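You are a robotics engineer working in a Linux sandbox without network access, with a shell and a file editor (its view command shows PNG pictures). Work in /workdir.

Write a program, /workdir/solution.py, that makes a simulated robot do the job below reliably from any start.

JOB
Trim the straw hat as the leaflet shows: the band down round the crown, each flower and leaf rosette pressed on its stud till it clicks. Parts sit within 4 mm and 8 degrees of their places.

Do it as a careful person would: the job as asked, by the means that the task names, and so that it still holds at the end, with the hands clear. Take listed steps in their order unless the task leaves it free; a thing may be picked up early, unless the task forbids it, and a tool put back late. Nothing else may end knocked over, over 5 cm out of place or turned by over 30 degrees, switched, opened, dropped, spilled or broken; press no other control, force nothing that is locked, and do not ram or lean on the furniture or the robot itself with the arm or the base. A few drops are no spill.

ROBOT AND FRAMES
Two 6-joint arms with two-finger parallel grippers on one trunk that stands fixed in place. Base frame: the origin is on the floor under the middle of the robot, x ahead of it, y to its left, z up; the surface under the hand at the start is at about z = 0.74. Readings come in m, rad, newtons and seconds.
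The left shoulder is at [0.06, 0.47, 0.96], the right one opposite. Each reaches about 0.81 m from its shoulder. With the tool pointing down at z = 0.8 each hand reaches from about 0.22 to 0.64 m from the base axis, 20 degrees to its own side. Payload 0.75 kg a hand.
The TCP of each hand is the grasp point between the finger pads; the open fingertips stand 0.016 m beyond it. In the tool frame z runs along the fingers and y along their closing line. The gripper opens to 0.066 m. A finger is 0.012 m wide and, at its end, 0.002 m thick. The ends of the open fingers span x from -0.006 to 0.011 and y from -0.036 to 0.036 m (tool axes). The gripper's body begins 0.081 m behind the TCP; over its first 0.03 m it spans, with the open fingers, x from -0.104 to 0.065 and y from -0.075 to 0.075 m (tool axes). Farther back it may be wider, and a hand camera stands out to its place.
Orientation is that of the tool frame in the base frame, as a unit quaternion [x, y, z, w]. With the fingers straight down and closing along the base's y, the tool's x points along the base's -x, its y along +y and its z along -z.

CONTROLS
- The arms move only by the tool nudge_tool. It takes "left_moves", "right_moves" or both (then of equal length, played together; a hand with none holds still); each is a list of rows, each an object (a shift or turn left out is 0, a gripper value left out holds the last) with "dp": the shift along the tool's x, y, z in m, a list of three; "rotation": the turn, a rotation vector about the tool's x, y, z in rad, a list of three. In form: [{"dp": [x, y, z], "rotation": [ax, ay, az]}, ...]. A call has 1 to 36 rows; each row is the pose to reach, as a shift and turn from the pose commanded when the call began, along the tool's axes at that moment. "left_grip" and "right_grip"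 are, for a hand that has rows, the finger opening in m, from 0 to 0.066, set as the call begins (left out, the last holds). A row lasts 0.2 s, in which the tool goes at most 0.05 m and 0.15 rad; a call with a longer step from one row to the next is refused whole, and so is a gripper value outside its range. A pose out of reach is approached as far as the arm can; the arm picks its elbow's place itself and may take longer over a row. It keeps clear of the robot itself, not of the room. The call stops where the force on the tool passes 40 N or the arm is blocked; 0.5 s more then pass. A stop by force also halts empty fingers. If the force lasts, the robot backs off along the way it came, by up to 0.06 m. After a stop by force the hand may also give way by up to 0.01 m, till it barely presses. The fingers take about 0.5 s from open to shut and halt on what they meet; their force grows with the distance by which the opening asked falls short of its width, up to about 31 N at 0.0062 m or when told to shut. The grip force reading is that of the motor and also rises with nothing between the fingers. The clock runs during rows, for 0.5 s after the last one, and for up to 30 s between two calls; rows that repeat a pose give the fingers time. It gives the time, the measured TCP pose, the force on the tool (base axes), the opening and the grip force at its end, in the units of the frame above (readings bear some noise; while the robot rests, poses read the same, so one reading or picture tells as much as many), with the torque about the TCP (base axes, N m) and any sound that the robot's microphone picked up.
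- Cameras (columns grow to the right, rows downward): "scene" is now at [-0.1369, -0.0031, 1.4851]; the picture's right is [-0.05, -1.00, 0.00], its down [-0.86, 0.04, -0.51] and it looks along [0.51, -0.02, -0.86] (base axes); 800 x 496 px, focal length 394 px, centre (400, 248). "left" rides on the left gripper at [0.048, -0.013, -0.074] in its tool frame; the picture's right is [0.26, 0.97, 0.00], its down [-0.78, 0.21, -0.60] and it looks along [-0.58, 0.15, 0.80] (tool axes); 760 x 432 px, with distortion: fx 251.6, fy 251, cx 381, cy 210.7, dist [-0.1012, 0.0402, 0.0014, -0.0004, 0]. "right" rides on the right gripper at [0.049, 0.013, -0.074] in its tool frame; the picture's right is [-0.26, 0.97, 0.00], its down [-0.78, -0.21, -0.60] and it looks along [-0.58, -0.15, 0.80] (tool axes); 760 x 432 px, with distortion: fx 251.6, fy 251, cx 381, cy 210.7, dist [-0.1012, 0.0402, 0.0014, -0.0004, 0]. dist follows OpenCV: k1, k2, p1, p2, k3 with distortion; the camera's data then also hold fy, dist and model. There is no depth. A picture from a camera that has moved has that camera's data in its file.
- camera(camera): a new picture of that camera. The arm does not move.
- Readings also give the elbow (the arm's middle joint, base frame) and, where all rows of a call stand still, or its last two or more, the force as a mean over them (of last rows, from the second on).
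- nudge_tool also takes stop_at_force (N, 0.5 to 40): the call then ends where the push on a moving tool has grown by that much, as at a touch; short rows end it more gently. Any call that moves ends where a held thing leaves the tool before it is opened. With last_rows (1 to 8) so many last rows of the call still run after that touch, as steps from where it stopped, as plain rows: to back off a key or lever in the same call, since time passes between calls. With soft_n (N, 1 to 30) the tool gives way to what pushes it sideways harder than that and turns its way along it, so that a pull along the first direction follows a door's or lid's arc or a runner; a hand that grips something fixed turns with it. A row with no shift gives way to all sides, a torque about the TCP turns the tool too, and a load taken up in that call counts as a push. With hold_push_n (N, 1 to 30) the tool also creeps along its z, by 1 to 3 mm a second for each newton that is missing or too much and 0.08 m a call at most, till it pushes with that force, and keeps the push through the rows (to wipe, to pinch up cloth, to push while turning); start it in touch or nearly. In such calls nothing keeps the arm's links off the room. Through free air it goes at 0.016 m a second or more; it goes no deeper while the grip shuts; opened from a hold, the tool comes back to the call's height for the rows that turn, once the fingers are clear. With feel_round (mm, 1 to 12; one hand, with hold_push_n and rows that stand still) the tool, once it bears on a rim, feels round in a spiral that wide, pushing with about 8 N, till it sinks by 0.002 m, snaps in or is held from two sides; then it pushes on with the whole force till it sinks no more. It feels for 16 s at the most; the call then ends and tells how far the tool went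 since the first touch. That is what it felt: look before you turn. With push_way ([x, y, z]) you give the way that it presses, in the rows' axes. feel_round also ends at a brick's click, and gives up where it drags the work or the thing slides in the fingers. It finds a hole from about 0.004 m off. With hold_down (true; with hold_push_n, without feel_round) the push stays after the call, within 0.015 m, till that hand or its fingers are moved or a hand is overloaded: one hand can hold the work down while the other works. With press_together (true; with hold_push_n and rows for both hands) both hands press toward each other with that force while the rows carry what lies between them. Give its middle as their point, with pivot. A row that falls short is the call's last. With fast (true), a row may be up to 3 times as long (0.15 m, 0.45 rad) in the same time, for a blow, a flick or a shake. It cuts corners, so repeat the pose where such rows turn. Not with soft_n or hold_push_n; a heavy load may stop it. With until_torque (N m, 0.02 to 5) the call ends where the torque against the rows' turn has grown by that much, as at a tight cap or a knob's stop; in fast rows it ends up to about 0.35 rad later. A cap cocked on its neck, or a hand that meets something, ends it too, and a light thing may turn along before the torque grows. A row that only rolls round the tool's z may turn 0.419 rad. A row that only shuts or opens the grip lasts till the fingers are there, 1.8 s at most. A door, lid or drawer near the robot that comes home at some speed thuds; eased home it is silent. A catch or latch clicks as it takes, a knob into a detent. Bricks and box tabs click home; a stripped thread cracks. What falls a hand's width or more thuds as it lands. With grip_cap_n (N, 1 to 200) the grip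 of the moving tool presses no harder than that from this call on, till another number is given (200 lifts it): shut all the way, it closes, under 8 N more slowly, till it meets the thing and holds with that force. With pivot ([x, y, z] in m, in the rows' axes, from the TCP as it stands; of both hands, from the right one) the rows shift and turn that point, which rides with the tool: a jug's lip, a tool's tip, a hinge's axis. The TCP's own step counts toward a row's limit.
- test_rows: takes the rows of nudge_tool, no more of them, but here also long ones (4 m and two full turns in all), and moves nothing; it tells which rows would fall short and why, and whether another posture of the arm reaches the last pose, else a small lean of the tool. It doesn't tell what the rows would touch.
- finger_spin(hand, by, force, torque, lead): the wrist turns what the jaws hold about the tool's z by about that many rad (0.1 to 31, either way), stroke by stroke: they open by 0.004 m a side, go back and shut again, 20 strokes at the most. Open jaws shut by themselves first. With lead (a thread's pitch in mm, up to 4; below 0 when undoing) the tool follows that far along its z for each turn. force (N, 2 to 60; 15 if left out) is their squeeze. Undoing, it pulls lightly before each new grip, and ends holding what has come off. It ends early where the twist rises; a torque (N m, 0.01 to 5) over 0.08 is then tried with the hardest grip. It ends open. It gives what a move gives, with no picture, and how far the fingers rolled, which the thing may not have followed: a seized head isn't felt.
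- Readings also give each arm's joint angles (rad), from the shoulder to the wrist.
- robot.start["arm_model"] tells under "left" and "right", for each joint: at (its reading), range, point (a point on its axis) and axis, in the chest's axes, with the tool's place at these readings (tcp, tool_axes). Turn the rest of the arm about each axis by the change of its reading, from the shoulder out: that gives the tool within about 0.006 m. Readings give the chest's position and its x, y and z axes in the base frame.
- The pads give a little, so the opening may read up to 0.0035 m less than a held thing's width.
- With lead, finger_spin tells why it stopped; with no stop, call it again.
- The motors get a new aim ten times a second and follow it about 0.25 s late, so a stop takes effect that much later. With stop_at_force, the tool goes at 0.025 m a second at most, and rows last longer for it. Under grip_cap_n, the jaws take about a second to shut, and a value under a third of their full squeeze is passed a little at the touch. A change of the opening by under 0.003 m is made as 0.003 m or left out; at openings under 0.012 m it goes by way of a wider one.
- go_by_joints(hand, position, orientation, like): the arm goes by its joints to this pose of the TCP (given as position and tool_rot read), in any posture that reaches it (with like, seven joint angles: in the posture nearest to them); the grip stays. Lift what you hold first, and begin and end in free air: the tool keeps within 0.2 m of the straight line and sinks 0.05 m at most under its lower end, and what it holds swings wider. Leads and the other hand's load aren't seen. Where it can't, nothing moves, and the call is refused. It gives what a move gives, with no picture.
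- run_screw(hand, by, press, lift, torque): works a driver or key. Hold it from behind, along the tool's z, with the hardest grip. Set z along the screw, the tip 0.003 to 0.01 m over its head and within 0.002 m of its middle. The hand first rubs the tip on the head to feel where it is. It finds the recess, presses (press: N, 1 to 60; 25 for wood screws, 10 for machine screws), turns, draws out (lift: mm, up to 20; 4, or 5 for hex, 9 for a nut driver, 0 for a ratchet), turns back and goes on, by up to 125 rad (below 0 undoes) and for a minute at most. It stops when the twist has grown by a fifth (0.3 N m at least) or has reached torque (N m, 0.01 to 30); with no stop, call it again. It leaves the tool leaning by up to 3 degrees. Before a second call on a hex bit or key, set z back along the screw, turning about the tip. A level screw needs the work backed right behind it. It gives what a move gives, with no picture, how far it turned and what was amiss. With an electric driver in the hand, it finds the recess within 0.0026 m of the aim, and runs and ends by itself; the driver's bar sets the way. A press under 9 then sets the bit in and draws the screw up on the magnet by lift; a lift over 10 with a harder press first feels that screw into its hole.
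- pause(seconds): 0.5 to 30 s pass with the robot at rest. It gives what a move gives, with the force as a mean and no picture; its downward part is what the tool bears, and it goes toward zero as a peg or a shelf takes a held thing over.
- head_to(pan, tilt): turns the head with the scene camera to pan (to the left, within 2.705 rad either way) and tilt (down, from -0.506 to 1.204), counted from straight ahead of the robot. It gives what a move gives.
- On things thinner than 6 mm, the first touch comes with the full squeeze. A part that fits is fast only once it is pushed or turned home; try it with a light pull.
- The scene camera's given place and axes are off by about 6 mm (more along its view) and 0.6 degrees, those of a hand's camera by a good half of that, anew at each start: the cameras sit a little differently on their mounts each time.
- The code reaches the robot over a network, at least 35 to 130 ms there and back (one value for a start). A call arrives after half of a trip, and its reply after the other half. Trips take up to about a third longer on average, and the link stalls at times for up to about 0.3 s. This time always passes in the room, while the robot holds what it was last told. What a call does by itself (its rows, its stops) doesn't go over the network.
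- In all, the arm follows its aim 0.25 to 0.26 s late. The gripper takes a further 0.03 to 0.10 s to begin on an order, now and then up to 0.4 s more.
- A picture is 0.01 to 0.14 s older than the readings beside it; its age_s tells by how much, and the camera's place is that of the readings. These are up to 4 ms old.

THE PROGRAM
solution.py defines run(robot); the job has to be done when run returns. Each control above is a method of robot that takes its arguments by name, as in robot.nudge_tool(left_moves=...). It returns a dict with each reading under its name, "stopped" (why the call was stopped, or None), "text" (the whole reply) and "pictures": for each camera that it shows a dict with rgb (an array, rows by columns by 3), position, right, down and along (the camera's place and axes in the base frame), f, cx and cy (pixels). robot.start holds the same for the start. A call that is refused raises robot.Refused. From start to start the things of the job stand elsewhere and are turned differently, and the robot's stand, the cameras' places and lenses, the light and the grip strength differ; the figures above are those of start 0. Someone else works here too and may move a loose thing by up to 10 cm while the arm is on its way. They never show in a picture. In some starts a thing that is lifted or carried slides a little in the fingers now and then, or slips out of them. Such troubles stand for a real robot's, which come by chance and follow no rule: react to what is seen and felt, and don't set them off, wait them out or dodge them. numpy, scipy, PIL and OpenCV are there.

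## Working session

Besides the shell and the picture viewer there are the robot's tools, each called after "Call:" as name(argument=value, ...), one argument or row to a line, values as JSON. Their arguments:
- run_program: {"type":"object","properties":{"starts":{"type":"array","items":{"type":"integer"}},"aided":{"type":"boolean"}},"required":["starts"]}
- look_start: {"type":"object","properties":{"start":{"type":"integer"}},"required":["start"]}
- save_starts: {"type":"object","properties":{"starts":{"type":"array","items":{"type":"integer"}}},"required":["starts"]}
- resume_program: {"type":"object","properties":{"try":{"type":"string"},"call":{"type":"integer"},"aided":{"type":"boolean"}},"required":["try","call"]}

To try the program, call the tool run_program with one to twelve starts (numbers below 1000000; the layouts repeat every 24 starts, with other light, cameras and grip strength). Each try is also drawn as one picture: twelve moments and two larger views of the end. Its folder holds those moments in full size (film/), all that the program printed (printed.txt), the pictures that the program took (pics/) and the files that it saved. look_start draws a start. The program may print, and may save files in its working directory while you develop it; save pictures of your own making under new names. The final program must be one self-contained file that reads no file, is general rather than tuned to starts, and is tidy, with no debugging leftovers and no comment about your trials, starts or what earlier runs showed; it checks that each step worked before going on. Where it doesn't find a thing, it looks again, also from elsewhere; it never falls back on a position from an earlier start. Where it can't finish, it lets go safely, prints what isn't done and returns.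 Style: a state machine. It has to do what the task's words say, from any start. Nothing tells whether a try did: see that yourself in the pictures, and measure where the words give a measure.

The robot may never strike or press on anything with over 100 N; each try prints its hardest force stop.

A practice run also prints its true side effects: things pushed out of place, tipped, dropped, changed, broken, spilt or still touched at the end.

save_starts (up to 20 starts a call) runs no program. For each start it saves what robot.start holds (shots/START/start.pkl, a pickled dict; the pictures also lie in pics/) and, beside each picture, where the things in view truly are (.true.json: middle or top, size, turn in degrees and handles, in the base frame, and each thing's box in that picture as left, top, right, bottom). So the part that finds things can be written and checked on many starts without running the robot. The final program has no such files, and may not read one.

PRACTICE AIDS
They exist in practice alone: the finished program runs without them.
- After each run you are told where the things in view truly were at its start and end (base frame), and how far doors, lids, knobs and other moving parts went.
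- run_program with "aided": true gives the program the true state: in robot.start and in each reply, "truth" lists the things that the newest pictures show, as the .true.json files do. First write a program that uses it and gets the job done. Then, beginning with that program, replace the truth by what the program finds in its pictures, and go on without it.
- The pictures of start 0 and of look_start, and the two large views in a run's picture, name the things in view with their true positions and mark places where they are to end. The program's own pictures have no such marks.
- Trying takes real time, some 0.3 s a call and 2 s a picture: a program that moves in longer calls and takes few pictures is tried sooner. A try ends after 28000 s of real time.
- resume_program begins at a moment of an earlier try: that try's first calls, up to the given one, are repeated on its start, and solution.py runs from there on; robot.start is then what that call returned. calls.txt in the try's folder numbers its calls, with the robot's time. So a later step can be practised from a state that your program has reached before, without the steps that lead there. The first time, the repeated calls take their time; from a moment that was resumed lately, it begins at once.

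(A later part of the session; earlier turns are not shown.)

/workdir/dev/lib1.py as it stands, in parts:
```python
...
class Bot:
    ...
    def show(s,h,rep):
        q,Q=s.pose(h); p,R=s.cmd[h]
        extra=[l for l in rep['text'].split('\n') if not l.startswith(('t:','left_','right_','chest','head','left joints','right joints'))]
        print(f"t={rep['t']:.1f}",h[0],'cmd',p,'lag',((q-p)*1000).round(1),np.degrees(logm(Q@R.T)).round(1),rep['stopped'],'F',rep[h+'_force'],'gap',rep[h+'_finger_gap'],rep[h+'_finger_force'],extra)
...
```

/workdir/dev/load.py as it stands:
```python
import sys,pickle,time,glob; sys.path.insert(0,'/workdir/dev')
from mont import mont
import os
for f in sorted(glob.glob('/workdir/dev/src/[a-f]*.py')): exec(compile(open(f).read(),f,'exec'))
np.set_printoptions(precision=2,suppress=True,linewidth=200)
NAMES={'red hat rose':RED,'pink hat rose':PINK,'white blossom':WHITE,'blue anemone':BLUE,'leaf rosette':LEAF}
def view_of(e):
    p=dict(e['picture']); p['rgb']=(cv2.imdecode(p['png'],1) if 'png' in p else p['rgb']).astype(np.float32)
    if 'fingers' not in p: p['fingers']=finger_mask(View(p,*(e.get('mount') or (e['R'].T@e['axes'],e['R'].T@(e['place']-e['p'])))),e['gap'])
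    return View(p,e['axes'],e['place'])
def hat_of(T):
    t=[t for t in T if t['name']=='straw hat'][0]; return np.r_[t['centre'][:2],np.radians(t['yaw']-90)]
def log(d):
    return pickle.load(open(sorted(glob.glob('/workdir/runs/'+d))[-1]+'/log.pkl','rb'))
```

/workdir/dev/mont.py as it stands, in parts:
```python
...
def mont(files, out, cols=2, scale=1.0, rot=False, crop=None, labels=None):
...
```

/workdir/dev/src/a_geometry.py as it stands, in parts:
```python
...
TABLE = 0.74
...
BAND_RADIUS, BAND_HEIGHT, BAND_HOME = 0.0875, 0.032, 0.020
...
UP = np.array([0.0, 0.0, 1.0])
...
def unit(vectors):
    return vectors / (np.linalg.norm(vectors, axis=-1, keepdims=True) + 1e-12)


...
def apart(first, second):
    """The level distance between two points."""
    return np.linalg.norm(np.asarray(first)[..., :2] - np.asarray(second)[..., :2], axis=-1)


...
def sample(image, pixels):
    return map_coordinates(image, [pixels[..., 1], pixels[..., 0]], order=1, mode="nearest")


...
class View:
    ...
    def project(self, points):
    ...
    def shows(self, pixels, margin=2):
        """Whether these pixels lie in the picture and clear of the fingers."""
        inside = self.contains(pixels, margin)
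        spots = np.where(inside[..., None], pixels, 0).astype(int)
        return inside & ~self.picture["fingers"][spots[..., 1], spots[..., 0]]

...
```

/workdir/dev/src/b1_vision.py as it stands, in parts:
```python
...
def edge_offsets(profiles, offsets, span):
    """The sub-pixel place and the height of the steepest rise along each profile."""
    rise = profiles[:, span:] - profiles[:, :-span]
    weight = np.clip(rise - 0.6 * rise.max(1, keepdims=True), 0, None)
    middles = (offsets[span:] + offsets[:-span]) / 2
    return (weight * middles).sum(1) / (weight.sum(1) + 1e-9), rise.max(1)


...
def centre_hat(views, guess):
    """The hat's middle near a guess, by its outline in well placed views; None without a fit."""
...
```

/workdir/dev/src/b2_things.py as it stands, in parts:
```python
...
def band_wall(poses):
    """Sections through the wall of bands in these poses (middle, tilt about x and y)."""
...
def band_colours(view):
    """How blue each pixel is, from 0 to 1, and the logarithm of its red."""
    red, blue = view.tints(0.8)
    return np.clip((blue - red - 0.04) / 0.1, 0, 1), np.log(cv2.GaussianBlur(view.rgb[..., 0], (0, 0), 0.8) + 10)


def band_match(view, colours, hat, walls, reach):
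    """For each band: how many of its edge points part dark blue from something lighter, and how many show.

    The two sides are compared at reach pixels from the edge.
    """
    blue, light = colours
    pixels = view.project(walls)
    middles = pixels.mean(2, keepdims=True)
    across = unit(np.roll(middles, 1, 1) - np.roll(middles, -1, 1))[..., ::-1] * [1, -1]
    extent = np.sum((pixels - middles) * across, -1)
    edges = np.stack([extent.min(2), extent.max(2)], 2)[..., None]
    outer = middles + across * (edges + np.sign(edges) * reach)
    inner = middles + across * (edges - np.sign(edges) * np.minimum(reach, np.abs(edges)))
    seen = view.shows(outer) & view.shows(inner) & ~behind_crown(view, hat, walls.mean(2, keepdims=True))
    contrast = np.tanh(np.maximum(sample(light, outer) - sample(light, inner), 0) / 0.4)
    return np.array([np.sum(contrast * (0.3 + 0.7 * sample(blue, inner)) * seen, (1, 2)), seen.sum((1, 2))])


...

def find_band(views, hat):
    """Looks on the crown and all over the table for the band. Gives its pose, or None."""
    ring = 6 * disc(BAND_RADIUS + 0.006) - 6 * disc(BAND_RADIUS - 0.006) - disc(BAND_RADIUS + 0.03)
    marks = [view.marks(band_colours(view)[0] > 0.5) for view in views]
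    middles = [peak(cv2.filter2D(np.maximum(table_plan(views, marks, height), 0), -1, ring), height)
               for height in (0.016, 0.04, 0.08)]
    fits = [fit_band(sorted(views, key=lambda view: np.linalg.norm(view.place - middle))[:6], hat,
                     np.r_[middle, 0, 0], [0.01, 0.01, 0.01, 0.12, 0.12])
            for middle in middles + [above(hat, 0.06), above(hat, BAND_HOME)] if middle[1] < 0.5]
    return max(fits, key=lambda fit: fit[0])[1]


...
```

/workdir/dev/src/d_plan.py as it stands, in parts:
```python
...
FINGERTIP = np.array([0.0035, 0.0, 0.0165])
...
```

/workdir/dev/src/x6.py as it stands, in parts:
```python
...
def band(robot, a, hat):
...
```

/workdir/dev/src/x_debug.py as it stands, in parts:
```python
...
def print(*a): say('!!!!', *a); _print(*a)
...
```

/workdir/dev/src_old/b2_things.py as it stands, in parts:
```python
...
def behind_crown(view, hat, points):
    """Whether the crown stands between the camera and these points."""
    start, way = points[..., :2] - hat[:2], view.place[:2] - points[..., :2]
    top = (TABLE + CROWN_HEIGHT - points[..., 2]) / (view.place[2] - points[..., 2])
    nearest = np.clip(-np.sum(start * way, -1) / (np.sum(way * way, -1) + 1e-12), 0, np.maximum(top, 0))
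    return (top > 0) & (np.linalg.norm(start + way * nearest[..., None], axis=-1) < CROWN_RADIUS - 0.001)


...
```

```bash
cd /workdir/runs; for s in 0 2; do echo == $s; head -32 021_start$s/out.txt | cut -c1-230; done; for s in 9 21 0; do grep -h "\.\. " 021_start$s/out.txt | cut -c1-250 | head -8; done
```

```text
== 0
t=0 call=0 pic=0 prepare
t=11 call=8 pic=0 calibrate_arms
   cal 10 10 [494.4   1.5]
   cal 11 11 [494.2   1.5]
   cal 12 12 [494.2   1.4]
   cal 12 12 [497.   -0.8]
   hat [497.   -0.8] 177.1 true ([0.491, 0.004], 178.0)
   leaflet [700. -70.   0.] (0.6855, -0.06, 1.0) band [404.2 274.7 753.9   0.2  -0.3] [0.394, 0.277, 0.756]
   flowers 9 pin[655 347 740] blu[ 279 -417  740] red[ 493 -318  740] pin[ 445 -422  740] lea[ 494 -234  740] whi[ 524 -417  740] lea[ 394 -202  740] whi[ 300 -127  740] blu[564 239 740]
t=147 call=104 pic=20 fetch_band
   held band 21 [401.6 267.  869.2  -2.    0.6] hat [497.   -0.8] ([0.391, 0.272, 0.872], 0)
t=183 call=115 pic=22 lower_band
   held band 23 [492.4  -5.  870.2  -1.    0.5] hat [497.   -0.8] ([0.487, 0.001, 0.872], 0)
   held band 25 [497.3   0.5 848.    0.9  -0.1] hat [497.4  -1.3] ([0.492, 0.006, 0.848], 1)
   held band 27 [503.6   3.8 823.6   4.8   0.7] hat [497.5  -1.3] ([0.494, 0.005, 0.812], 6)
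   held band 29 [492.1  -8.7 831.3  -9.    2.7] hat [497.9  -2.1] ([0.489, -0.001, 0.832], 9)
   held band 31 [495.1  -5.3 847.1   0.4   0.4] hat [495.7  -8.5] ([0.493, 0.0, 0.847], 1)
   held band 33 [497.1  -7.2 844.6   0.   -0.1] hat [496.   -8.7] ([0.495, -0.002, 0.845], 0)
   held band 35 [506.1  -9.2 825.2   4.    4.3] hat [495.9  -8.7] ([0.493, -0.002, 0.811], 9)
!!!! lower_band: the band does not go over the crown
t=259 call=162 pic=36 recover
t=259 call=162 pic=36 put_back
   held band 36 [490.8  -8.7 829.5  -9.1   2.4] hat [497.   -9.4] ([0.486, -0.002, 0.83], 10)
t=276 call=170 pic=37 recover
t=278 call=172 pic=37 survey
   hat [492.2 -10.2] 177.7 true ([0.486, -0.006], 178.0)
   leaflet [700. -70.   0.] (0.6855, -0.06, 1.0) band [400.1 263.5 754.    0.4   0.1] [0.39, 0.265, 0.756]
   flowers 9 pin[655 347 740] blu[563 239 740] blu[ 279 -416  740] whi[ 300 -127  740] pin[ 445 -422  740] whi[ 524 -416  740] red[ 492 -319  740] lea[ 494 -234  740] lea[ 394 -202  740]
t=386 call=247 pic=53 fetch_band
   held band 54 [394.6 256.1 867.4  -1.9   0.9] hat [492.2 -10.2] ([0.385, 0.261, 0.869], 0)
t=417 call=258 pic=55 lower_band
   held band 56 [486.8 -14.2 869.9  -0.7   0.4] hat [492.2 -10.2] ([0.481, -0.008, 0.872], 0)
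== 2
t=0 call=0 pic=0 prepare
t=11 call=8 pic=0 calibrate_arms
   cal 10 10 [339.5 -44.3]
   cal 10 10 [337.  -42.6]
   hat [337.  -42.6] 88.2 true ([0.335, -0.044], 88.0)
   leaflet [605.  -65.    4.5] (0.5924999999999999, -0.057, 4.0) band [367.4 368.4 754.4   0.4   0.5] [0.363, 0.367, 0.756]
   flowers 9 blu[539 238 740] red[ 259 -265  740] lea[ 319 -404  740] pin[ 388 -417  740] whi[ 462 -308  740] whi[ 545 -409  740] lea[ 333 -241  740] blu[ 412 -238  740] pin[363 176 740]
t=121 call=90 pic=18 fetch_band
   held band 19 [367.5 374.4 866.4  -1.5   0.4] hat [337.  -42.6] ([0.362, 0.374, 0.869], 0)
t=152 call=99 pic=20 lower_band
   held band 21 [341.2 -36.4 869.5   0.2   0.5] hat [337.  -42.6] ([0.34, -0.038, 0.87], 0)
   held band 23 [336.8 -40.7 845.8  -0.   -0.2] hat [337.1 -42.6] ([0.336, -0.042, 0.846], 0)
   held band 25 [337.2 -44.5 823.1   7.6  -0.1] hat [337.2 -42.6] ([0.335, -0.042, 0.81], 0)
   held band 27 [334.  -37.9 829.6  -8.3   1.2] hat [336.9 -42.2] ([0.335, -0.038, 0.83], 8)
   held band 29 [337.6 -36.5 846.5   0.8  -0.2] hat [335.9 -39.3] ([0.337, -0.038, 0.846], 1)
   held band 31 [335.5 -37.8 846.   -0.3   0. ] hat [336.2 -39.6] ([0.335, -0.039, 0.846], 1)
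   held band 33 [336.2 -41.8 823.3   7.5  -0.3] hat [336.  -39.6] ([0.334, -0.039, 0.811], 0)
!!!! lower_band: the band does not go over the crown
t=195 call=130 pic=34 recover
t=195 call=130 pic=34 put_back
   held band 34 [335.2 -37.1 828.2  -9.1   1.4] hat [335.6 -39.5] ([0.334, -0.036, 0.831], 8)
t=211 call=138 pic=35 recover
t=214 call=140 pic=35 survey
   hat [335.  -37.3] 87.7 true ([0.333, -0.039], 88.0)
   leaflet [605.  -65.    4.5] (0.5924999999999999, -0.057, 4.0) band [365.  376.1 755.6  -0.4  -0.2] [0.362, 0.374, 0.756]
   flowers 9 blu[538 239 740] pin[ 387 -416  740] whi[ 461 -307  740] whi[ 544 -408  740] pin[362 176 740] lea[ 333 -241  740] blu[ 412 -238  740] red[ 259 -265  740] lea[ 317 -402  740]
t=383 call=261 pic=61 fetch_band
   held band 62 [365.8 376.8 867.7  -1.7   0.5] hat [335.  -37.3] ([0.36, 0.376, 0.87], 0)
t=417 call=273 pic=63 lower_band
   held band 64 [335.4 -32.8 869.5   0.3   0.7] hat [335.  -37.3] ([0.334, -0.034, 0.87], 0)
   held band 66 [332.9 -34.2 845.    0.4   0.4] hat [335.1 -37.5] ([0.333, -0.036, 0.845], 0)
   held band 68 [335.6 -35.3 845.5  -0.1   0.1] hat [335.2 -37.5] ([0.335, -0.037, 0.845], 0)
      .. 210 nudge_tool stopped in row 10 (left hand): the force on the tool passed its limit at 41 N (the readings are from after the stop); the commanded pose is now the measured one ['stops so far: 1, the hardest at 41 N', 'stopped in row 10 (left
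      .. 211 nudge_tool None ['stops so far: 1, the hardest at 41 N'] [-1.9  2.4  9.9] [-1.3  0.1 -0.9]
      .. 214 nudge_tool None ['stops so far: 1, the hardest at 41 N'] [ 2.3 -2.9 -1.1] [-1.  -0.3 -1.1]
      .. 215 nudge_tool None ['stops so far: 1, the hardest at 41 N'] [ 0.1  0.6 -0.1] [-1.5  0.1  0.7]
      .. 216 nudge_tool None ['stops so far: 1, the hardest at 41 N'] [ 0.7  2.  -0.1] [-0.9  0.  -0.7]
      .. 217 nudge_tool None ['stops so far: 1, the hardest at 41 N'] [-2.9  4.  -0.2] [-0.2  0.1 -0.1]
      .. 218 nudge_tool None ['stops so far: 1, the hardest at 41 N'] [ 0.8 -1.4 -1.2] [0.1 0.3 0.5]
      .. 219 nudge_tool None ['stops so far: 1, the hardest at 41 N'] [-2.2  3.3  0.3] [-0.1  1.3  1. ]
      .. 152 nudge_tool stopped in row 19 (left hand): the force on the tool passed its limit at 43 N (the readings are from after the stop); the commanded pose is now the measured one ['stops so far: 1, the hardest at 43 N', 'stopped in row 19 (left
      .. 153 nudge_tool None ['stops so far: 1, the hardest at 43 N'] [-3.   4.1 10.3] [ 0.2 -0.2 -0.3]
      .. 154 nudge_tool None ['stops so far: 1, the hardest at 43 N'] [-1.2  1.8 20.8] [ 0.7 -0.1  0. ]
      .. 155 nudge_tool None ['stops so far: 1, the hardest at 43 N'] [-1.4  1.5 28.8] [ 0.5  0.  -0.3]
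      .. 156 nudge_tool stopped in row 10 (left hand): the force on the tool passed its limit at 41 N (the readings are from after the stop); the commanded pose is now the measured one ['stops so far: 2, the hardest at 43 N', 'stopped in row 10 (left
      .. 159 nudge_tool None ['stops so far: 2, the hardest at 43 N'] [ 2.1 -3.1 -1.4] [ 0.1  0.5 -0.3]
      .. 160 nudge_tool None ['stops so far: 2, the hardest at 43 N'] [-2.9  4.5  0.3] [ 0.2 -0.5  1.2]
      .. 161 nudge_tool None ['stops so far: 2, the hardest at 43 N'] [-2.6  3.   1.1] [ 0.6 -0.4 -0.3]
      .. 276 nudge_tool stopped in row 3 (left hand): the force on the tool passed its limit at 43 N (the readings are from after the stop); the commanded pose is now the measured one ['stops so far: 1, the hardest at 43 N', 'stopped in row 3 (left h
      .. 279 nudge_tool None ['stops so far: 1, the hardest at 43 N'] [ 4.3 -5.4 -0.6] [-0.3  0.3 -0.6]
      .. 280 nudge_tool None ['stops so far: 1, the hardest at 43 N'] [-1.4  1.3  0.1] [-0.3 -0.2 -0.2]
      .. 281 nudge_tool None ['stops so far: 1, the hardest at 43 N'] [-3.5  3.3  0.3] [-1.5  0.8  0.3]
      .. 282 nudge_tool None ['stops so far: 1, the hardest at 43 N'] [-1.5  2.4  0.1] [ 0.   0.  -0.6]
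      .. 283 nudge_tool None ['stops so far: 1, the hardest at 43 N'] [ 1.6 -1.7  1.6] [-0.3 -0.4  0. ]
      .. 284 nudge_tool None ['stops so far: 1, the hardest at 43 N'] [ 3.3 -2.9 -1.3] [-1.  -0.2  0.7]
      .. 285 nudge_tool None ['stops so far: 1, the hardest at 43 N'] [ 0.2 -1.5 -0.7] [-0.8 -0.2 -0.5]
```

```bash
cd /workdir/dev; cat > m.py <<'E'
from load import *
ims=[]
for d,i,est,true in (('021_start2',24,[337.2,-44.5,823.1,7.6,-0.1],[337.2,-40.6,810,0,0]),('021_start0',32,[497.1,-7.2,844.6,0,-0.1],[501,-7,845,0,0])):
  L=log(d)
  for j in (i,i+1):
    v=view_of(L[j]); im=v.rgb.clip(0,255).astype(np.uint8).copy()
    for pose,c in ((est,(255,0,0)),(true,(0,255,0))):
        pose=np.array(pose)/[1e3,1e3,1e3,57,57]
        for q in v.project(band_wall(pose[None])[0][:,[0,1]].reshape(-1,3)):
            if abs(q).max()<2000: cv2.circle(im,tuple((q+.5).astype(int).tolist()),1,c,-1)
    ims.append(im)
mont(ims,'/tmp/a.png',2,1.2,True,None,['']*4)
E
rm -f /tmp/a.png; python m.py
```

```text
(no output)
```

View /tmp/a.png

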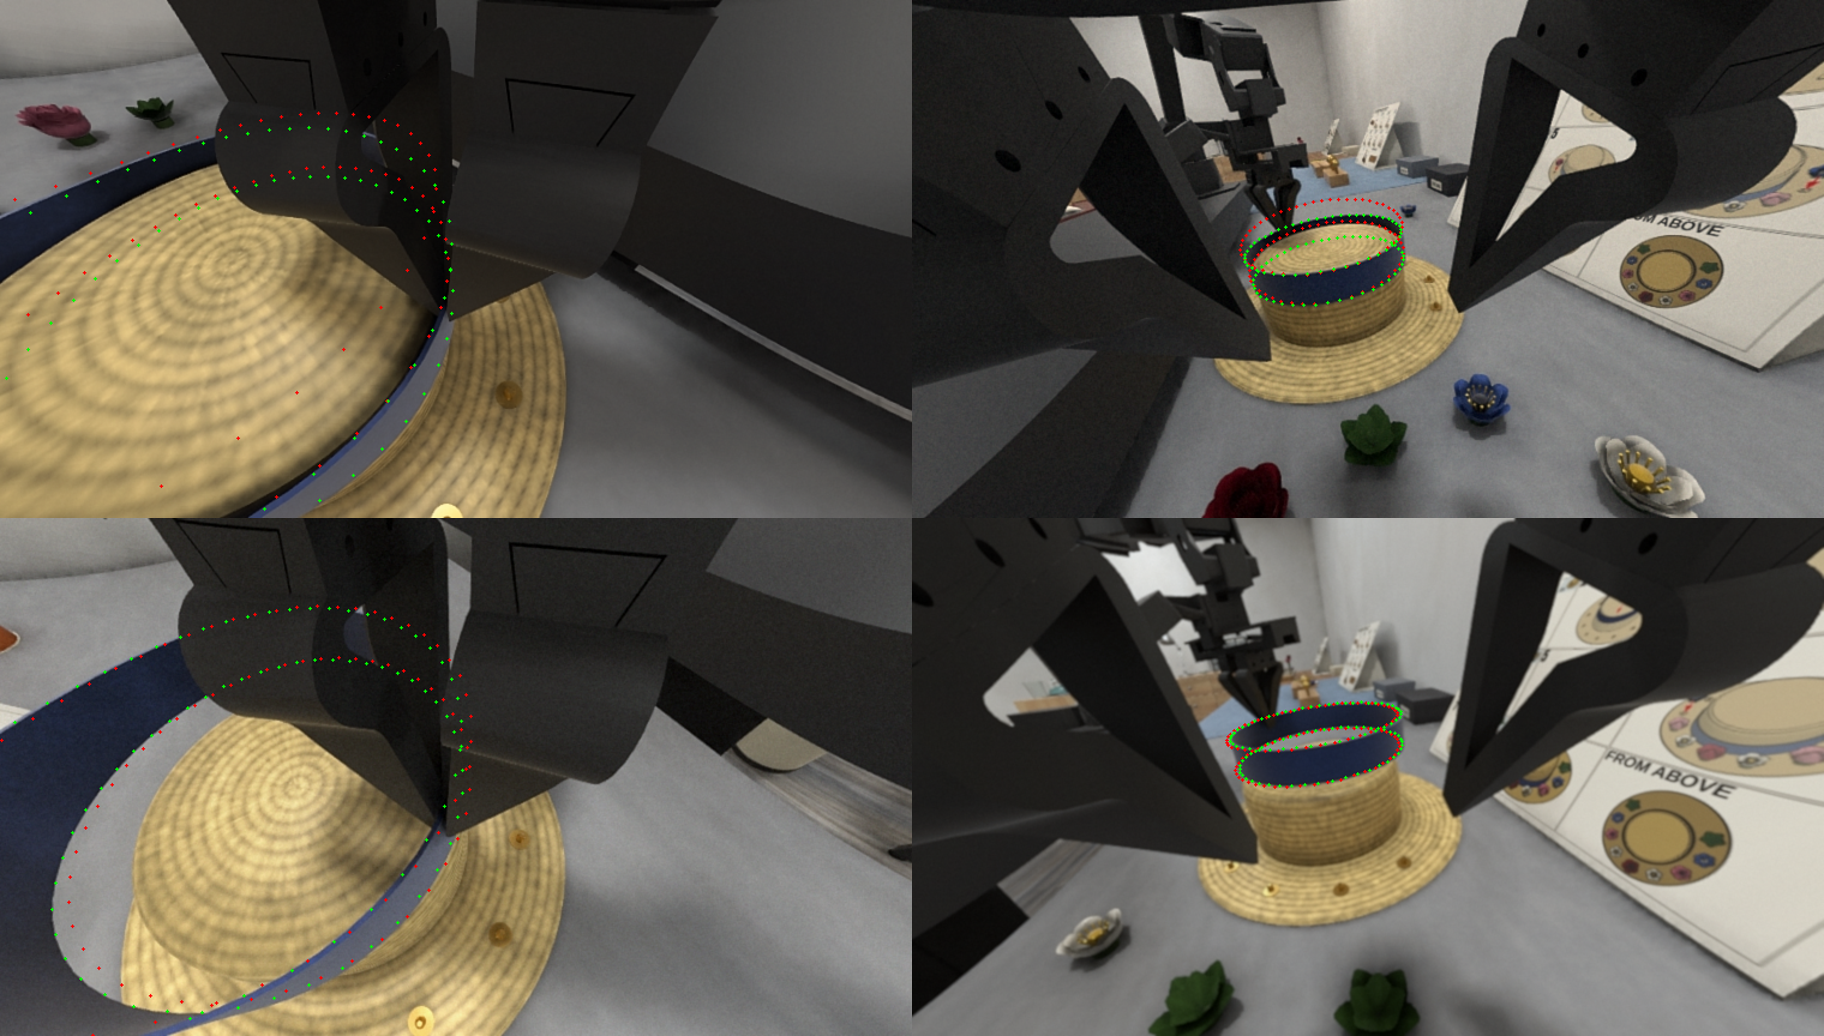

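```bash
cd /workdir/dev; python - <<'E'
s=open('src/b2_things.py').read()
a=s.index('def band_match'); b=s.index('def find_band')
new='''def band_edges(view, hat, walls):
    """The corners of these sections as pixels, each with the way across its rim and away from
    the wall, the wall's width in pixels, and whether it shows as an edge of the band."""
    pixels = view.project(walls)
    across = unit(np.roll(pixels, 1, 1) - np.roll(pixels, -1, 1))[..., ::-1] * [1, -1]
    beyond = np.sum(pixels * across, -1, keepdims=True) - across @ pixels.swapaxes(2, 3)
    sign = np.sign(beyond.sum(-1, keepdims=True))
    across, beyond = across * sign, beyond * sign
    shown = (beyond.min(-1) > -0.01) & view.shows(pixels, 8) & ~behind_crown(view, hat, walls - 0.004 * UP)
    return pixels, across, beyond.max(-1), shown


def band_match(view, colours, hat, walls, reach):
    """For each band: how many of its edge points part dark blue from something lighter, and how many show.

    The two sides are compared at reach pixels from the edge.
    """
    blue, light = colours
    pixels, across, width, shown = band_edges(view, hat, walls)
    outer = pixels[shown] + reach * across[shown]
    inner = pixels[shown] - np.minimum(reach, width[shown] / 2)[:, None] * across[shown]
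    match = np.zeros(shown.shape)
    match[shown] = (np.tanh(np.maximum(sample(light, outer) - sample(light, inner), 0) / 0.3)
                    * (0.3 + 0.7 * sample(blue, inner)))
    return np.array([match.sum((1, 2)), shown.sum((1, 2))])


def refine_band(views, colours, hat, pose, doubt):
    """Draws the band's pose onto the steepest edges near its rims."""
    def misfit(change):
        walls = band_wall((pose + change * doubt)[None])
        return np.concatenate([np.sum((view.project(walls[chosen]) - found) * across, 1)
                               for view, chosen, found, across in edges] + [0.5 * change])

    change = np.zeros(5)
    for reach in (8, 5, 3):
        offsets, edges = np.arange(-reach, reach + 0.01, 0.5), []
        for view, (_, light) in zip(views, colours):
            pixels, across, _, chosen = band_edges(view, hat, band_wall((pose + change * doubt)[None]))
            pixels, across = pixels[chosen], across[chosen]
            found, rise = edge_offsets(sample(light, pixels[:, None] + across[:, None] * offsets[:, None]), offsets, 4)
            chosen[chosen] = good = rise > 0.1
            edges.append((view, chosen, (pixels + across * found[:, None])[good], across[good]))
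        change = least_squares(misfit, change, loss="cauchy", f_scale=reach / 3, max_nfev=10).x
    return pose + change * doubt


def fit_band(views, hat, pose, doubt):
    """Fits the band's pose (middle, tilt about x and y) to its edges in the views.

    Gives the share of its outline that was found, and the pose, which is None if that is too little.
    """
    colours = [band_colours(view) for view in views]

    def match(poses, reach):
        walls = band_wall(poses)
        found, shown = sum(band_match(view, colour, hat, walls, reach) for view, colour in zip(views, colours))
        sunk = np.maximum(TABLE - 0.003 - walls[..., 2].min((1, 2)), 0)
        return found - 20 * sunk * shown, shown

    mean, spread = np.zeros(5), np.eye(5)
    chance = np.random.default_rng(0)
    for reach in np.geomspace(8, 2, 10):
        changes = chance.multivariate_normal(mean, spread, 200)
        found, shown = match(pose + changes * doubt, reach)
        best = changes[np.argsort(found - 0.1 * shown - 0.1 * np.sum(changes ** 2, 1))[-20:]]
        mean, spread = best.mean(0), 0.4 * spread + 0.6 * (best - mean).T @ (best - mean) / len(best)
    pose = refine_band(views, colours, hat, pose + mean * doubt, doubt)
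    found, shown = match(pose[None], 2)
    share = found[0] / max(shown[0], 25)
    return share, pose if share > 0.3 else None


'''
open('src/b2_things.py','w').write(s[:a]+new+s[b:])
E
cat > t_band.py <<'E'
from load import *
import sys
for d in sys.argv[1:]:
  L=log(d); n=0; i=0; rows=[]
  while i<len(L)-1 and n<14:
    e=L[i]
    if e['tag']=='lower_band':
        two=L[i+1]['tag']=='lower_band' and L[i+1]['h']!=e['h']
        V=[view_of(x) for x in L[i:i+1+two]]; T={t['name']:t for x in L[i:i+1+two] for t in x['truth']}
        side=1 if e['h']=='left' else -1
        mid=e['p']+e['R']@(FINGERTIP+[0,side*BAND_RADIUS,0])-0.004*UP; t=time.time()
        hat=centre_hat(V,e['hat'])
        if hat is not None and 'straw hat' in T:
          b=T['blue hat band']; rel=np.array(b['centre'])-np.r_[T['straw hat']['centre'][:2],0]; out=[]
          for vs in (V,V[:1]):
            q,f=fit_band(vs,hat,np.r_[mid,0,0],[0.008, 0.008, 0.006, 0.06, 0.06])
            out+=['%.2f'%q,None if f is None else ((f[:3]-np.r_[hat,0]-rel)*1000).round(1),f is not None and round(57*np.hypot(*f[3:]),1)]
          print(d[4:],i,len(V),'true',(rel*1000).round(),b['tilt'],'| err',*out,'%.1fs'%(time.time()-t)); n+=1
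        i+=1+two
    else: i+=1
E
python t_band.py 021_start0 021_start2 > /tmp/o1 & python t_band.py 021_start9 021_start21 021_start12 > /tmp/o2; wait; cat /tmp/o1 /tmp/o2
```

```text
start0 22 2 true [ -4.  -3. 872.] 0 | err 0.53 [ 0.8  0.1 -0.9] 0.6 0.83 [ 0.9 -0.1 -1.6] 1.0 0.6s
start0 24 2 true [  1.   2. 848.] 1 | err 0.60 [ 1.  -0.4 -0.8] 1.4 0.82 [ 1.2 -0.6 -1.4] 1.6 0.6s
start0 26 2 true [  3.   2. 812.] 6 | err 0.46 [ 0.4 -1.  -1. ] 5.8 0.27 None False 0.7s
start0 28 2 true [  0.   3. 832.] 9 | err 0.53 [-6.9 18.   0.7] 13.6 0.72 [-0.2 -2.4 -1.6] 9.1 0.6s
start0 30 2 true [  4.   4. 847.] 1 | err 0.59 [ 0.1 -0.9 -0.8] 0.4 0.73 [ 0.5 -1.2 -1.9] 0.3 0.6s
start0 32 2 true [  6.   2. 845.] 0 | err 0.58 [ 0.5 -0.8 -1.4] 0.2 0.74 [ 0.9 -1.1 -2.5] 0.7 0.6s
start0 34 2 true [  3.   2. 811.] 9 | err 0.44 [ 0.6 -0.8 -1.4] 9.5 0.33 [-7.6 -4.5 -0.5] 6.5 0.6s
start0 55 2 true [ -5.  -2. 872.] 0 | err 0.52 [ 0.5 -0.6 -1. ] 0.6 0.80 [ 0.6 -0.9 -1.7] 1.0 0.6s
start0 57 2 true [  1.   2. 848.] 1 | err 0.60 [ 0.8 -0.6 -0.8] 1.3 0.79 [ 0.8 -0.7 -1. ] 1.4 0.6s
start0 59 2 true [  2.  -1. 819.] 1 | err 0.56 [ 0.4 -0.3 -1.6] 1.1 0.52 [ 0.4 -0.5 -2.1] 1.1 0.6s
start0 61 2 true [  1.  -4. 843.] 7 | err 0.35 [-4.4  9.8  1.5] 11.5 0.63 [ 7.4 -8.8  1. ] 5.8 0.7s
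start0 63 2 true [  2.   4. 845.] 2 | err 0.60 [ 1.1 -1.3 -0.4] 2.5 0.77 [ 1.3 -1.6 -1.1] 2.7 0.6s
start0 65 2 true [  2.   2. 845.] 0 | err 0.59 [ 0.3 -1.6 -0.7] 0.9 0.78 [ 0.4 -1.8 -1.2] 1.1 0.6s
start0 67 2 true [  7.   2. 846.] 0 | err 0.58 [ 0.5 -0.9 -1.1] 0.4 0.79 [ 0.7 -1.1 -1.7] 0.6 0.6s
start2 20 2 true [  5.   6. 870.] 0 | err 0.61 [-0.4 -0.4 -0.5] 0.5 0.83 [ 0.2 -0.8 -1.8] 1.1 0.6s
start2 22 2 true [  1.   2. 846.] 0 | err 0.70 [-0.2 -0.7 -0.7] 1.1 0.76 [ 0.1 -1.  -1.7] 1.6 0.6s
start2 24 2 true [  0.   1. 810.] 0 | err 0.63 [ 0.5 -0.7 -0.7] 0.8 0.36 [-0.2 -0.3  0.9] 0.5 0.6s
start2 26 2 true [  1.   3. 830.] 8 | err 0.67 [ 0.2 -1.6 -0.4] 8.2 0.74 [-0.1 -1.7 -0.8] 8.1 0.6s
start2 28 2 true [  3.   3. 846.] 1 | err 0.66 [-0.6 -0.6 -0.2] 1.1 0.70 [-0.3 -1.  -1.3] 1.5 0.6s
start2 30 2 true [  1.   2. 846.] 1 | err 0.66 [-0.1 -0.9 -0.8] 1.2 0.74 [ 0.  -1.3 -1.9] 1.7 0.6s
start2 32 2 true [  0.   2. 811.] 0 | err 0.66 [ 0.2 -1.8 -1.2] 0.7 0.35 [ 2.  -6.9  3.1] 3.9 0.6s
start2 63 2 true [  1.   5. 870.] 0 | err 0.64 [ 0.3 -0.9 -0.8] 0.4 0.83 [ 0.6 -1.4 -2.2] 1.0 0.6s
start2 65 2 true [  0.   3. 845.] 0 | err 0.68 [-0.3 -0.5 -0.8] 0.7 0.75 [-0.3 -0.9 -1.9] 1.3 0.6s
start2 67 2 true [  2.   2. 845.] 0 | err 0.66 [-0.  -0.5 -0.4] 1.1 0.72 [-0.2 -1.  -1.5] 1.7 0.6s
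start2 69 2 true [  1.   2. 845.] 0 | err 0.69 [ 0.1 -1.3 -0.5] 1.3 0.76 [ 0.3 -1.6 -1.4] 1.7 0.7s
start2 71 2 true [  0.   1. 811.] 1 | err 0.63 [ 0.3 -1.  -1.2] 1.0 0.28 None False 0.7s
start2 73 2 true [  2.   3. 833.] 8 | err 0.64 [-1.1 -1.2 -0.2] 8.6 0.77 [-1.1 -1.5 -0.9] 8.6 0.7s
start2 75 2 true [  8.   2. 845.] 2 | err 0.66 [-0.7 -0.3 -0.4] 0.8 0.71 [-1.  -0.8 -1.4] 0.3 0.6s
start9 40 2 true [  5.   3. 872.] 0 | err 0.49 [ 1.  -0.  -0.6] 0.6 0.72 [ 0.3 -0.6 -2.2] 1.5 0.6s
start9 42 2 true [  0.   1. 846.] 1 | err 0.68 [-0.  -0.5 -0.6] 1.1 0.70 [ 0.6 -0.8 -2.2] 2.0 0.6s
start9 44 2 true [  1.  -1. 819.] 0 | err 0.67 [ 0.2 -0.8 -1.6] 1.0 0.34 [ 0.7 -0.7 -1.5] 0.9 0.6s
start9 46 2 true [  4.  -1. 844.] 7 | err 0.51 [-0.1  0.1 -0.6] 7.8 0.46 [  3.1 -11.3  -1.8] 5.7 0.7s
start9 48 2 true [ 10.   1. 849.] 1 | err 0.63 [ 1.3  0.7 -0.3] 0.3 0.69 [ 0.4 -0.1 -2.1] 1.4 0.6s
start9 50 2 true [  1.   0. 845.] 1 | err 0.67 [ 0.1 -0.3 -0.4] 1.5 0.62 [ 0.3 -0.5 -1.5] 2.1 0.6s
start9 52 2 true [  1.  -1. 819.] 1 | err 0.64 [ 0.2 -0.6 -1.3] 1.1 0.33 [ 0.7 -0.6 -1.4] 1.2 0.6s
start9 73 2 true [ -5.  -2. 873.] 0 | err 0.56 [ 0.4 -0.2 -0.6] 0.4 0.72 [ 0.3 -0.7 -1.9] 1.2 0.6s
start9 75 2 true [  3.   0. 847.] 0 | err 0.67 [ 0.1 -0.4 -1. ] 1.0 0.65 [ 0.5 -0.7 -1.5] 1.2 0.6s
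start9 77 2 true [  1. -20. 854.] 1 | err 0.64 [ 0.3 -0.6  0. ] 2.2 0.68 [ 0.1 -1.  -0.9] 2.5 0.7s
start9 79 2 true [  4.   0. 845.] 0 | err 0.66 [ 0.3 -1.  -0.9] 1.3 0.66 [ 1.  -1.5 -2.5] 2.0 0.6s
start9 81 2 true [ -3. -31. 857.] 3 | err 0.61 [ 0.1  0.1 -0.9] 3.4 0.68 [ 0.  -0.3 -1.7] 3.8 0.6s
start9 83 2 true [  1. -22. 853.] 2 | err 0.65 [ 0.7  0.  -0.9] 2.4 0.68 [ 0.5 -0.2 -1.4] 2.6 0.6s
start9 85 2 true [  1. -19. 852.] 1 | err 0.66 [ 0.4 -0.7 -0.3] 2.0 0.68 [ 0.3 -1.  -1.1] 2.3 0.6s
start21 22 2 true [ -3.  -4. 870.] 0 | err 0.48 [ 0.8 -0.7 -0.6] 0.7 0.70 [ 0.3 -1.  -1.1] 1.1 0.6s
start21 24 2 true [  2.   0. 847.] 1 | err 0.61 [-0.4 -0.8 -1.2] 1.0 0.65 [-0.3 -1.1 -1.8] 1.1 0.6s
start21 26 2 true [  2.  -1. 818.] 1 | err 0.57 [-1.1 -1.3 -1.3] 1.8 0.34 [-0.9 -1.4 -1.8] 1.6 0.6s
start21 28 2 true [  2.  -1. 839.] 7 | err 0.51 [-0.1 13.4  0.4] 11.4 0.67 [ 3.3 -3.9 -5.1] 9.3 0.7s
start21 30 2 true [  4.   0. 844.] 2 | err 0.59 [ 0.7 -1.3 -0.8] 1.9 0.67 [ 0.6 -1.6 -1.3] 2.1 0.6s
start21 32 2 true [  1. -23. 852.] 1 | err 0.56 [ 0.5 -0.5 -1. ] 1.8 0.72 [ 0.8 -1.1 -2.8] 2.4 0.6s
start21 34 2 true [  4. -28. 837.] 3 | err 0.60 [ 1.3 -1.5 -0.9] 3.7 0.64 [ 3.6 -4.5 -6. ] 5.9 0.6s
start21 55 2 true [  0.   1. 861.] 1 | err 0.54 [ 0.3 -1.2 -1.2] 0.2 0.71 [-0.3 -1.8 -2.2] 0.6 0.6s
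start21 57 2 true [  3.  -2. 847.] 1 | err 0.60 [-0.3 -0.8 -1. ] 1.6 0.67 [-0.2 -1.1 -1.5] 1.9 0.6s
start21 59 2 true [  1.  -1. 846.] 0 | err 0.60 [ 0.1 -1.  -0.4] 0.6 0.68 [ 0.4 -1.4 -1.5] 1.1 0.6s
start21 61 2 true [  7.  -2. 845.] 0 | err 0.59 [ 0.2 -1.  -0.7] 0.7 0.69 [ 0.  -1.4 -1.4] 1.1 0.6s
start21 63 2 true [  7.  -1. 845.] 1 | err 0.60 [-0.1 -1.4 -0.3] 0.2 0.67 [-0.1 -1.7 -0.9] 0.5 0.6s
start21 65 2 true [  1.  -1. 846.] 0 | err 0.58 [ 0.  -1.5 -0.7] 1.0 0.70 [ 0.2 -2.  -1.7] 1.4 0.7s
start21 67 2 true [  3.  -1. 846.] 0 | err 0.60 [-0.3 -1.  -1.2] 1.3 0.70 [-0.2 -1.3 -1.9] 1.7 0.7s
start12 22 2 true [ -3.   2. 866.] 1 | err 0.60 [-0.6 -0.8 -1.4] 0.7 0.78 [-0.3 -0.9 -1.9] 0.9 0.7s
start12 24 2 true [  2.   1. 845.] 0 | err 0.61 [-1.2 -1.  -0.4] 0.8 0.75 [-0.7 -1.1 -0.5] 0.8 0.7s
start12 26 2 true [  1.   1. 810.] 0 | err 0.61 [-0.8 -1.5 -1.5] 0.8 0.36 [-1.3 -1.8 -2.4] 1.8 0.6s
start12 28 2 true [  1.   1. 834.] 8 | err 0.38 [ 0.8 10.5 -0.5] 12.2 0.57 [ 0.2 -1.7 -2.2] 9.5 0.7s
start12 30 2 true [  1.   1. 835.] 8 | err 0.44 [-0.9 15.7 -0.8] 13.3 0.61 [ 0.1 -1.4 -2.6] 9.2 0.6s
start12 32 2 true [  1.   1. 835.] 8 | err 0.44 [-0.1 15.5 -0.8] 13.3 0.63 [-0.1 -1.7 -2.6] 9.4 0.7s
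start12 34 2 true [  1.   1. 835.] 8 | err 0.45 [-4.8 15.2  0.3] 13.3 0.63 [-0.2 -1.6 -1.9] 9.3 0.7s
```

```bash
cd /workdir/dev; cat > m.py <<'E'
from load import *
ims=[]
for d,i in (('021_start0',57),('021_start0',59),('021_start9',42),('021_start9',44),('021_start21',26),('021_start2',24),('021_start12',26),('021_start9',77)):
    L=log(d); e=L[i]; T={t['name']:t for x in L[i:i+2] for t in x['truth']}
    tip=e['p']+e['R']@FINGERTIP
    print(d,i,'tip h %.1f'%((tip[2]-TABLE)*1000),'r %.1f'%(apart(tip,e['hat'])*1000),'band z',T['blue hat band']['centre'][2],T['straw hat']['centre'],T['straw hat']['tilt'],T['straw hat']['size'],np.degrees(e['picture']['angles']).round())
    if i in (59,44,24):
        v=view_of(L[i+1]); c=v.project(tip).astype(int); ims.append(v.rgb[max(c[1]-60,0):c[1]+60,c[0]-80:c[0]+80]*1.5)
        v=view_of(L[i]); c=v.project(tip).astype(int); ims.append(v.rgb[max(c[1]-60,0):c[1]+60,c[0]-80:c[0]+80]*1.5)
mont(ims,'/tmp/a.png',2,4,False,None,['']*6)
E
rm -f /tmp/a.png; python m.py; grep -n -B6 -A6 "\.\. 276" ../runs/021_start0/out.txt | cut -c1-160;  grep -A12 "pic=73" ../runs/021_start9/out.txt | cut -c1-200; grep -B3 -A3 "out of reach" ../runs/021_start12/out.txt | head -12 | cut -c1-200
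```

```text
021_start0 57 tip h 111.2 r 88.1 band z 0.848 [0.486, -0.006, 0.778] 0 [0.3, 0.3, 0.076] [ 49.  49.  50.  -5.  84. -91.]
021_start0 59 tip h 80.0 r 84.0 band z 0.819 [0.487, -0.007, 0.778] 0 [0.3, 0.3, 0.076] [ 49.  51.  53.  -5.  78. -92.]
021_start9 42 tip h 107.7 r 88.0 band z 0.846 [0.397, -0.051, 0.778] 0 [0.3, 0.3, 0.076] [ 59.  42.  64.  -4.  73. -86.]
021_start9 44 tip h 79.5 r 82.5 band z 0.819 [0.399, -0.053, 0.778] 0 [0.3, 0.3, 0.076] [ 59.  44.  66.  -4.  67. -86.]
021_start21 26 tip h 81.0 r 81.1 band z 0.818 [0.454, -0.027, 0.778] 0 [0.3, 0.3, 0.076] [ 51.  46.  61.   3.  71. -91.]
021_start2 24 tip h 73.2 r 88.8 band z 0.81 [0.335, -0.043, 0.778] 0 [0.3, 0.3, 0.076] [ 60.  36.  80.   5.  66. -92.]
021_start12 26 tip h 72.2 r 88.5 band z 0.81 [0.425, -0.105, 0.778] 0 [0.3, 0.3, 0.076] [ 58.  61.  34.   1.  83. -87.]
021_start9 77 tip h 110.5 r 69.9 band z 0.854 [0.404, -0.058, 0.778] 0 [0.3, 0.3, 0.076] [ 58.  48.  53.  -2.  77. -87.]
28-   flowers 9 pin[655 347 740] blu[563 239 740] blu[ 279 -416  740] whi[ 300 -127  740] pin[ 445 -422  740] whi[ 524 -416  740] red[ 492 -319  740] lea[ 494 -
29-t=386 call=247 pic=53 fetch_band
30-   held band 54 [394.6 256.1 867.4  -1.9   0.9] hat [492.2 -10.2] ([0.385, 0.261, 0.869], 0)
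31-t=417 call=258 pic=55 lower_band
32-   held band 56 [486.8 -14.2 869.9  -0.7   0.4] hat [492.2 -10.2] ([0.481, -0.008, 0.872], 0)
33-   held band 58 [492.2  -9.1 848.    0.6   0.1] hat [492.7 -10.6] ([0.487, -0.004, 0.848], 1)
34:      .. 276 nudge_tool stopped in row 3 (left hand): the force on the tool passed its limit at 43 N (the readings are from after the stop); the commanded po
35-   held band 60 [495.4  -7.7 825.    5.3  -0.3] hat [492.8 -10.5] ([0.489, -0.008, 0.819], 1)
36-      .. 279 nudge_tool None ['stops so far: 1, the hardest at 43 N'] [ 4.3 -5.4 -0.6] [-0.3  0.3 -0.6]
37-      .. 280 nudge_tool None ['stops so far: 1, the hardest at 43 N'] [-1.4  1.3  0.1] [-0.3 -0.2 -0.2]
38-      .. 281 nudge_tool None ['stops so far: 1, the hardest at 43 N'] [-3.5  3.3  0.3] [-1.5  0.8  0.3]
39-      .. 282 nudge_tool None ['stops so far: 1, the hardest at 43 N'] [-1.5  2.4  0.1] [ 0.   0.  -0.6]
40-      .. 283 nudge_tool None ['stops so far: 1, the hardest at 43 N'] [ 1.6 -1.7  1.6] [-0.3 -0.4  0. ]
t=586 call=350 pic=73 lower_band
      .. 351 nudge_tool None ['stops so far: 2, the hardest at 42 N'] [-3.1  5.   0.1] [-0.2 -0.4  0.8]
      .. 352 nudge_tool None ['stops so far: 2, the hardest at 42 N'] [-2.7  4.8 -0.3] [ 0.2  0.2 -0.1]
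      .. 353 nudge_tool None ['stops so far: 2, the hardest at 42 N'] [-0.4  0.1 -1. ] [ 0.4 -0.4  0.2]
      .. 354 nudge_tool None ['stops so far: 2, the hardest at 42 N'] [ 0.   0.  -0.7] [-2.  -0.8  0.2]
      .. 355 nudge_tool None ['stops so far: 2, the hardest at 42 N'] [-1.2  0.  -0.8] [-2.6 -1.1  0.9]
   held band 74 [395.7 -61.  872.5   0.4   0.1] hat [401.7 -59.6] ([0.399, -0.06, 0.873], 0)
      .. 358 nudge_tool None ['stops so far: 2, the hardest at 42 N'] [ 2.2 -2.1  1.1] [-0.9  0.1  0.3]
      .. 359 nudge_tool None ['stops so far: 2, the hardest at 42 N'] [ 0.1 -1.3 -0.3] [-2.1 -0.3  0.5]
      .. 360 nudge_tool None ['stops so far: 2, the hardest at 42 N'] [ 2.1 -3.3 -2.6] [ 0.3 -0.7  0.3]
      .. 361 nudge_tool None ['stops so far: 2, the hardest at 42 N'] [ 1.9 -4.1 -1.9] [-0.2  0.2  0.3]
      .. 362 nudge_tool None ['stops so far: 2, the hardest at 42 N'] [ 0.5 -1.6 -0.2] [-0.3 -0.6  0.1]
      .. 363 nudge_tool None ['stops so far: 2, the hardest at 42 N'] [-1.4  2.2 -1.4] [-1.7 -0.7  0.2]
t=340 call=225 pic=53 fetch_band
   held band 54 [395.6 218.7 867.4  -2.1   0.2] hat [425.5 -99.7] ([0.401, 0.214, 0.87], 0)
t=364 call=234 pic=55 lower_band
!!!! lower_band: a pose is out of reach
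t=364 call=234 pic=55 recover
t=364 call=234 pic=55 put_back
   held band 55 [395.9 218.9 867.8  -2.2   0.4] hat [425.5 -99.7] ([0.401, 0.214, 0.87], 0)
--
t=479 call=316 pic=72 fetch_band
   held band 73 [394.4 219.8 867.6  -1.9   0.8] hat [425.5 -99.6] ([0.399, 0.214, 0.87], 0)
t=508 call=328 pic=74 lower_band
!!!! lower_band: a pose is out of reach
```

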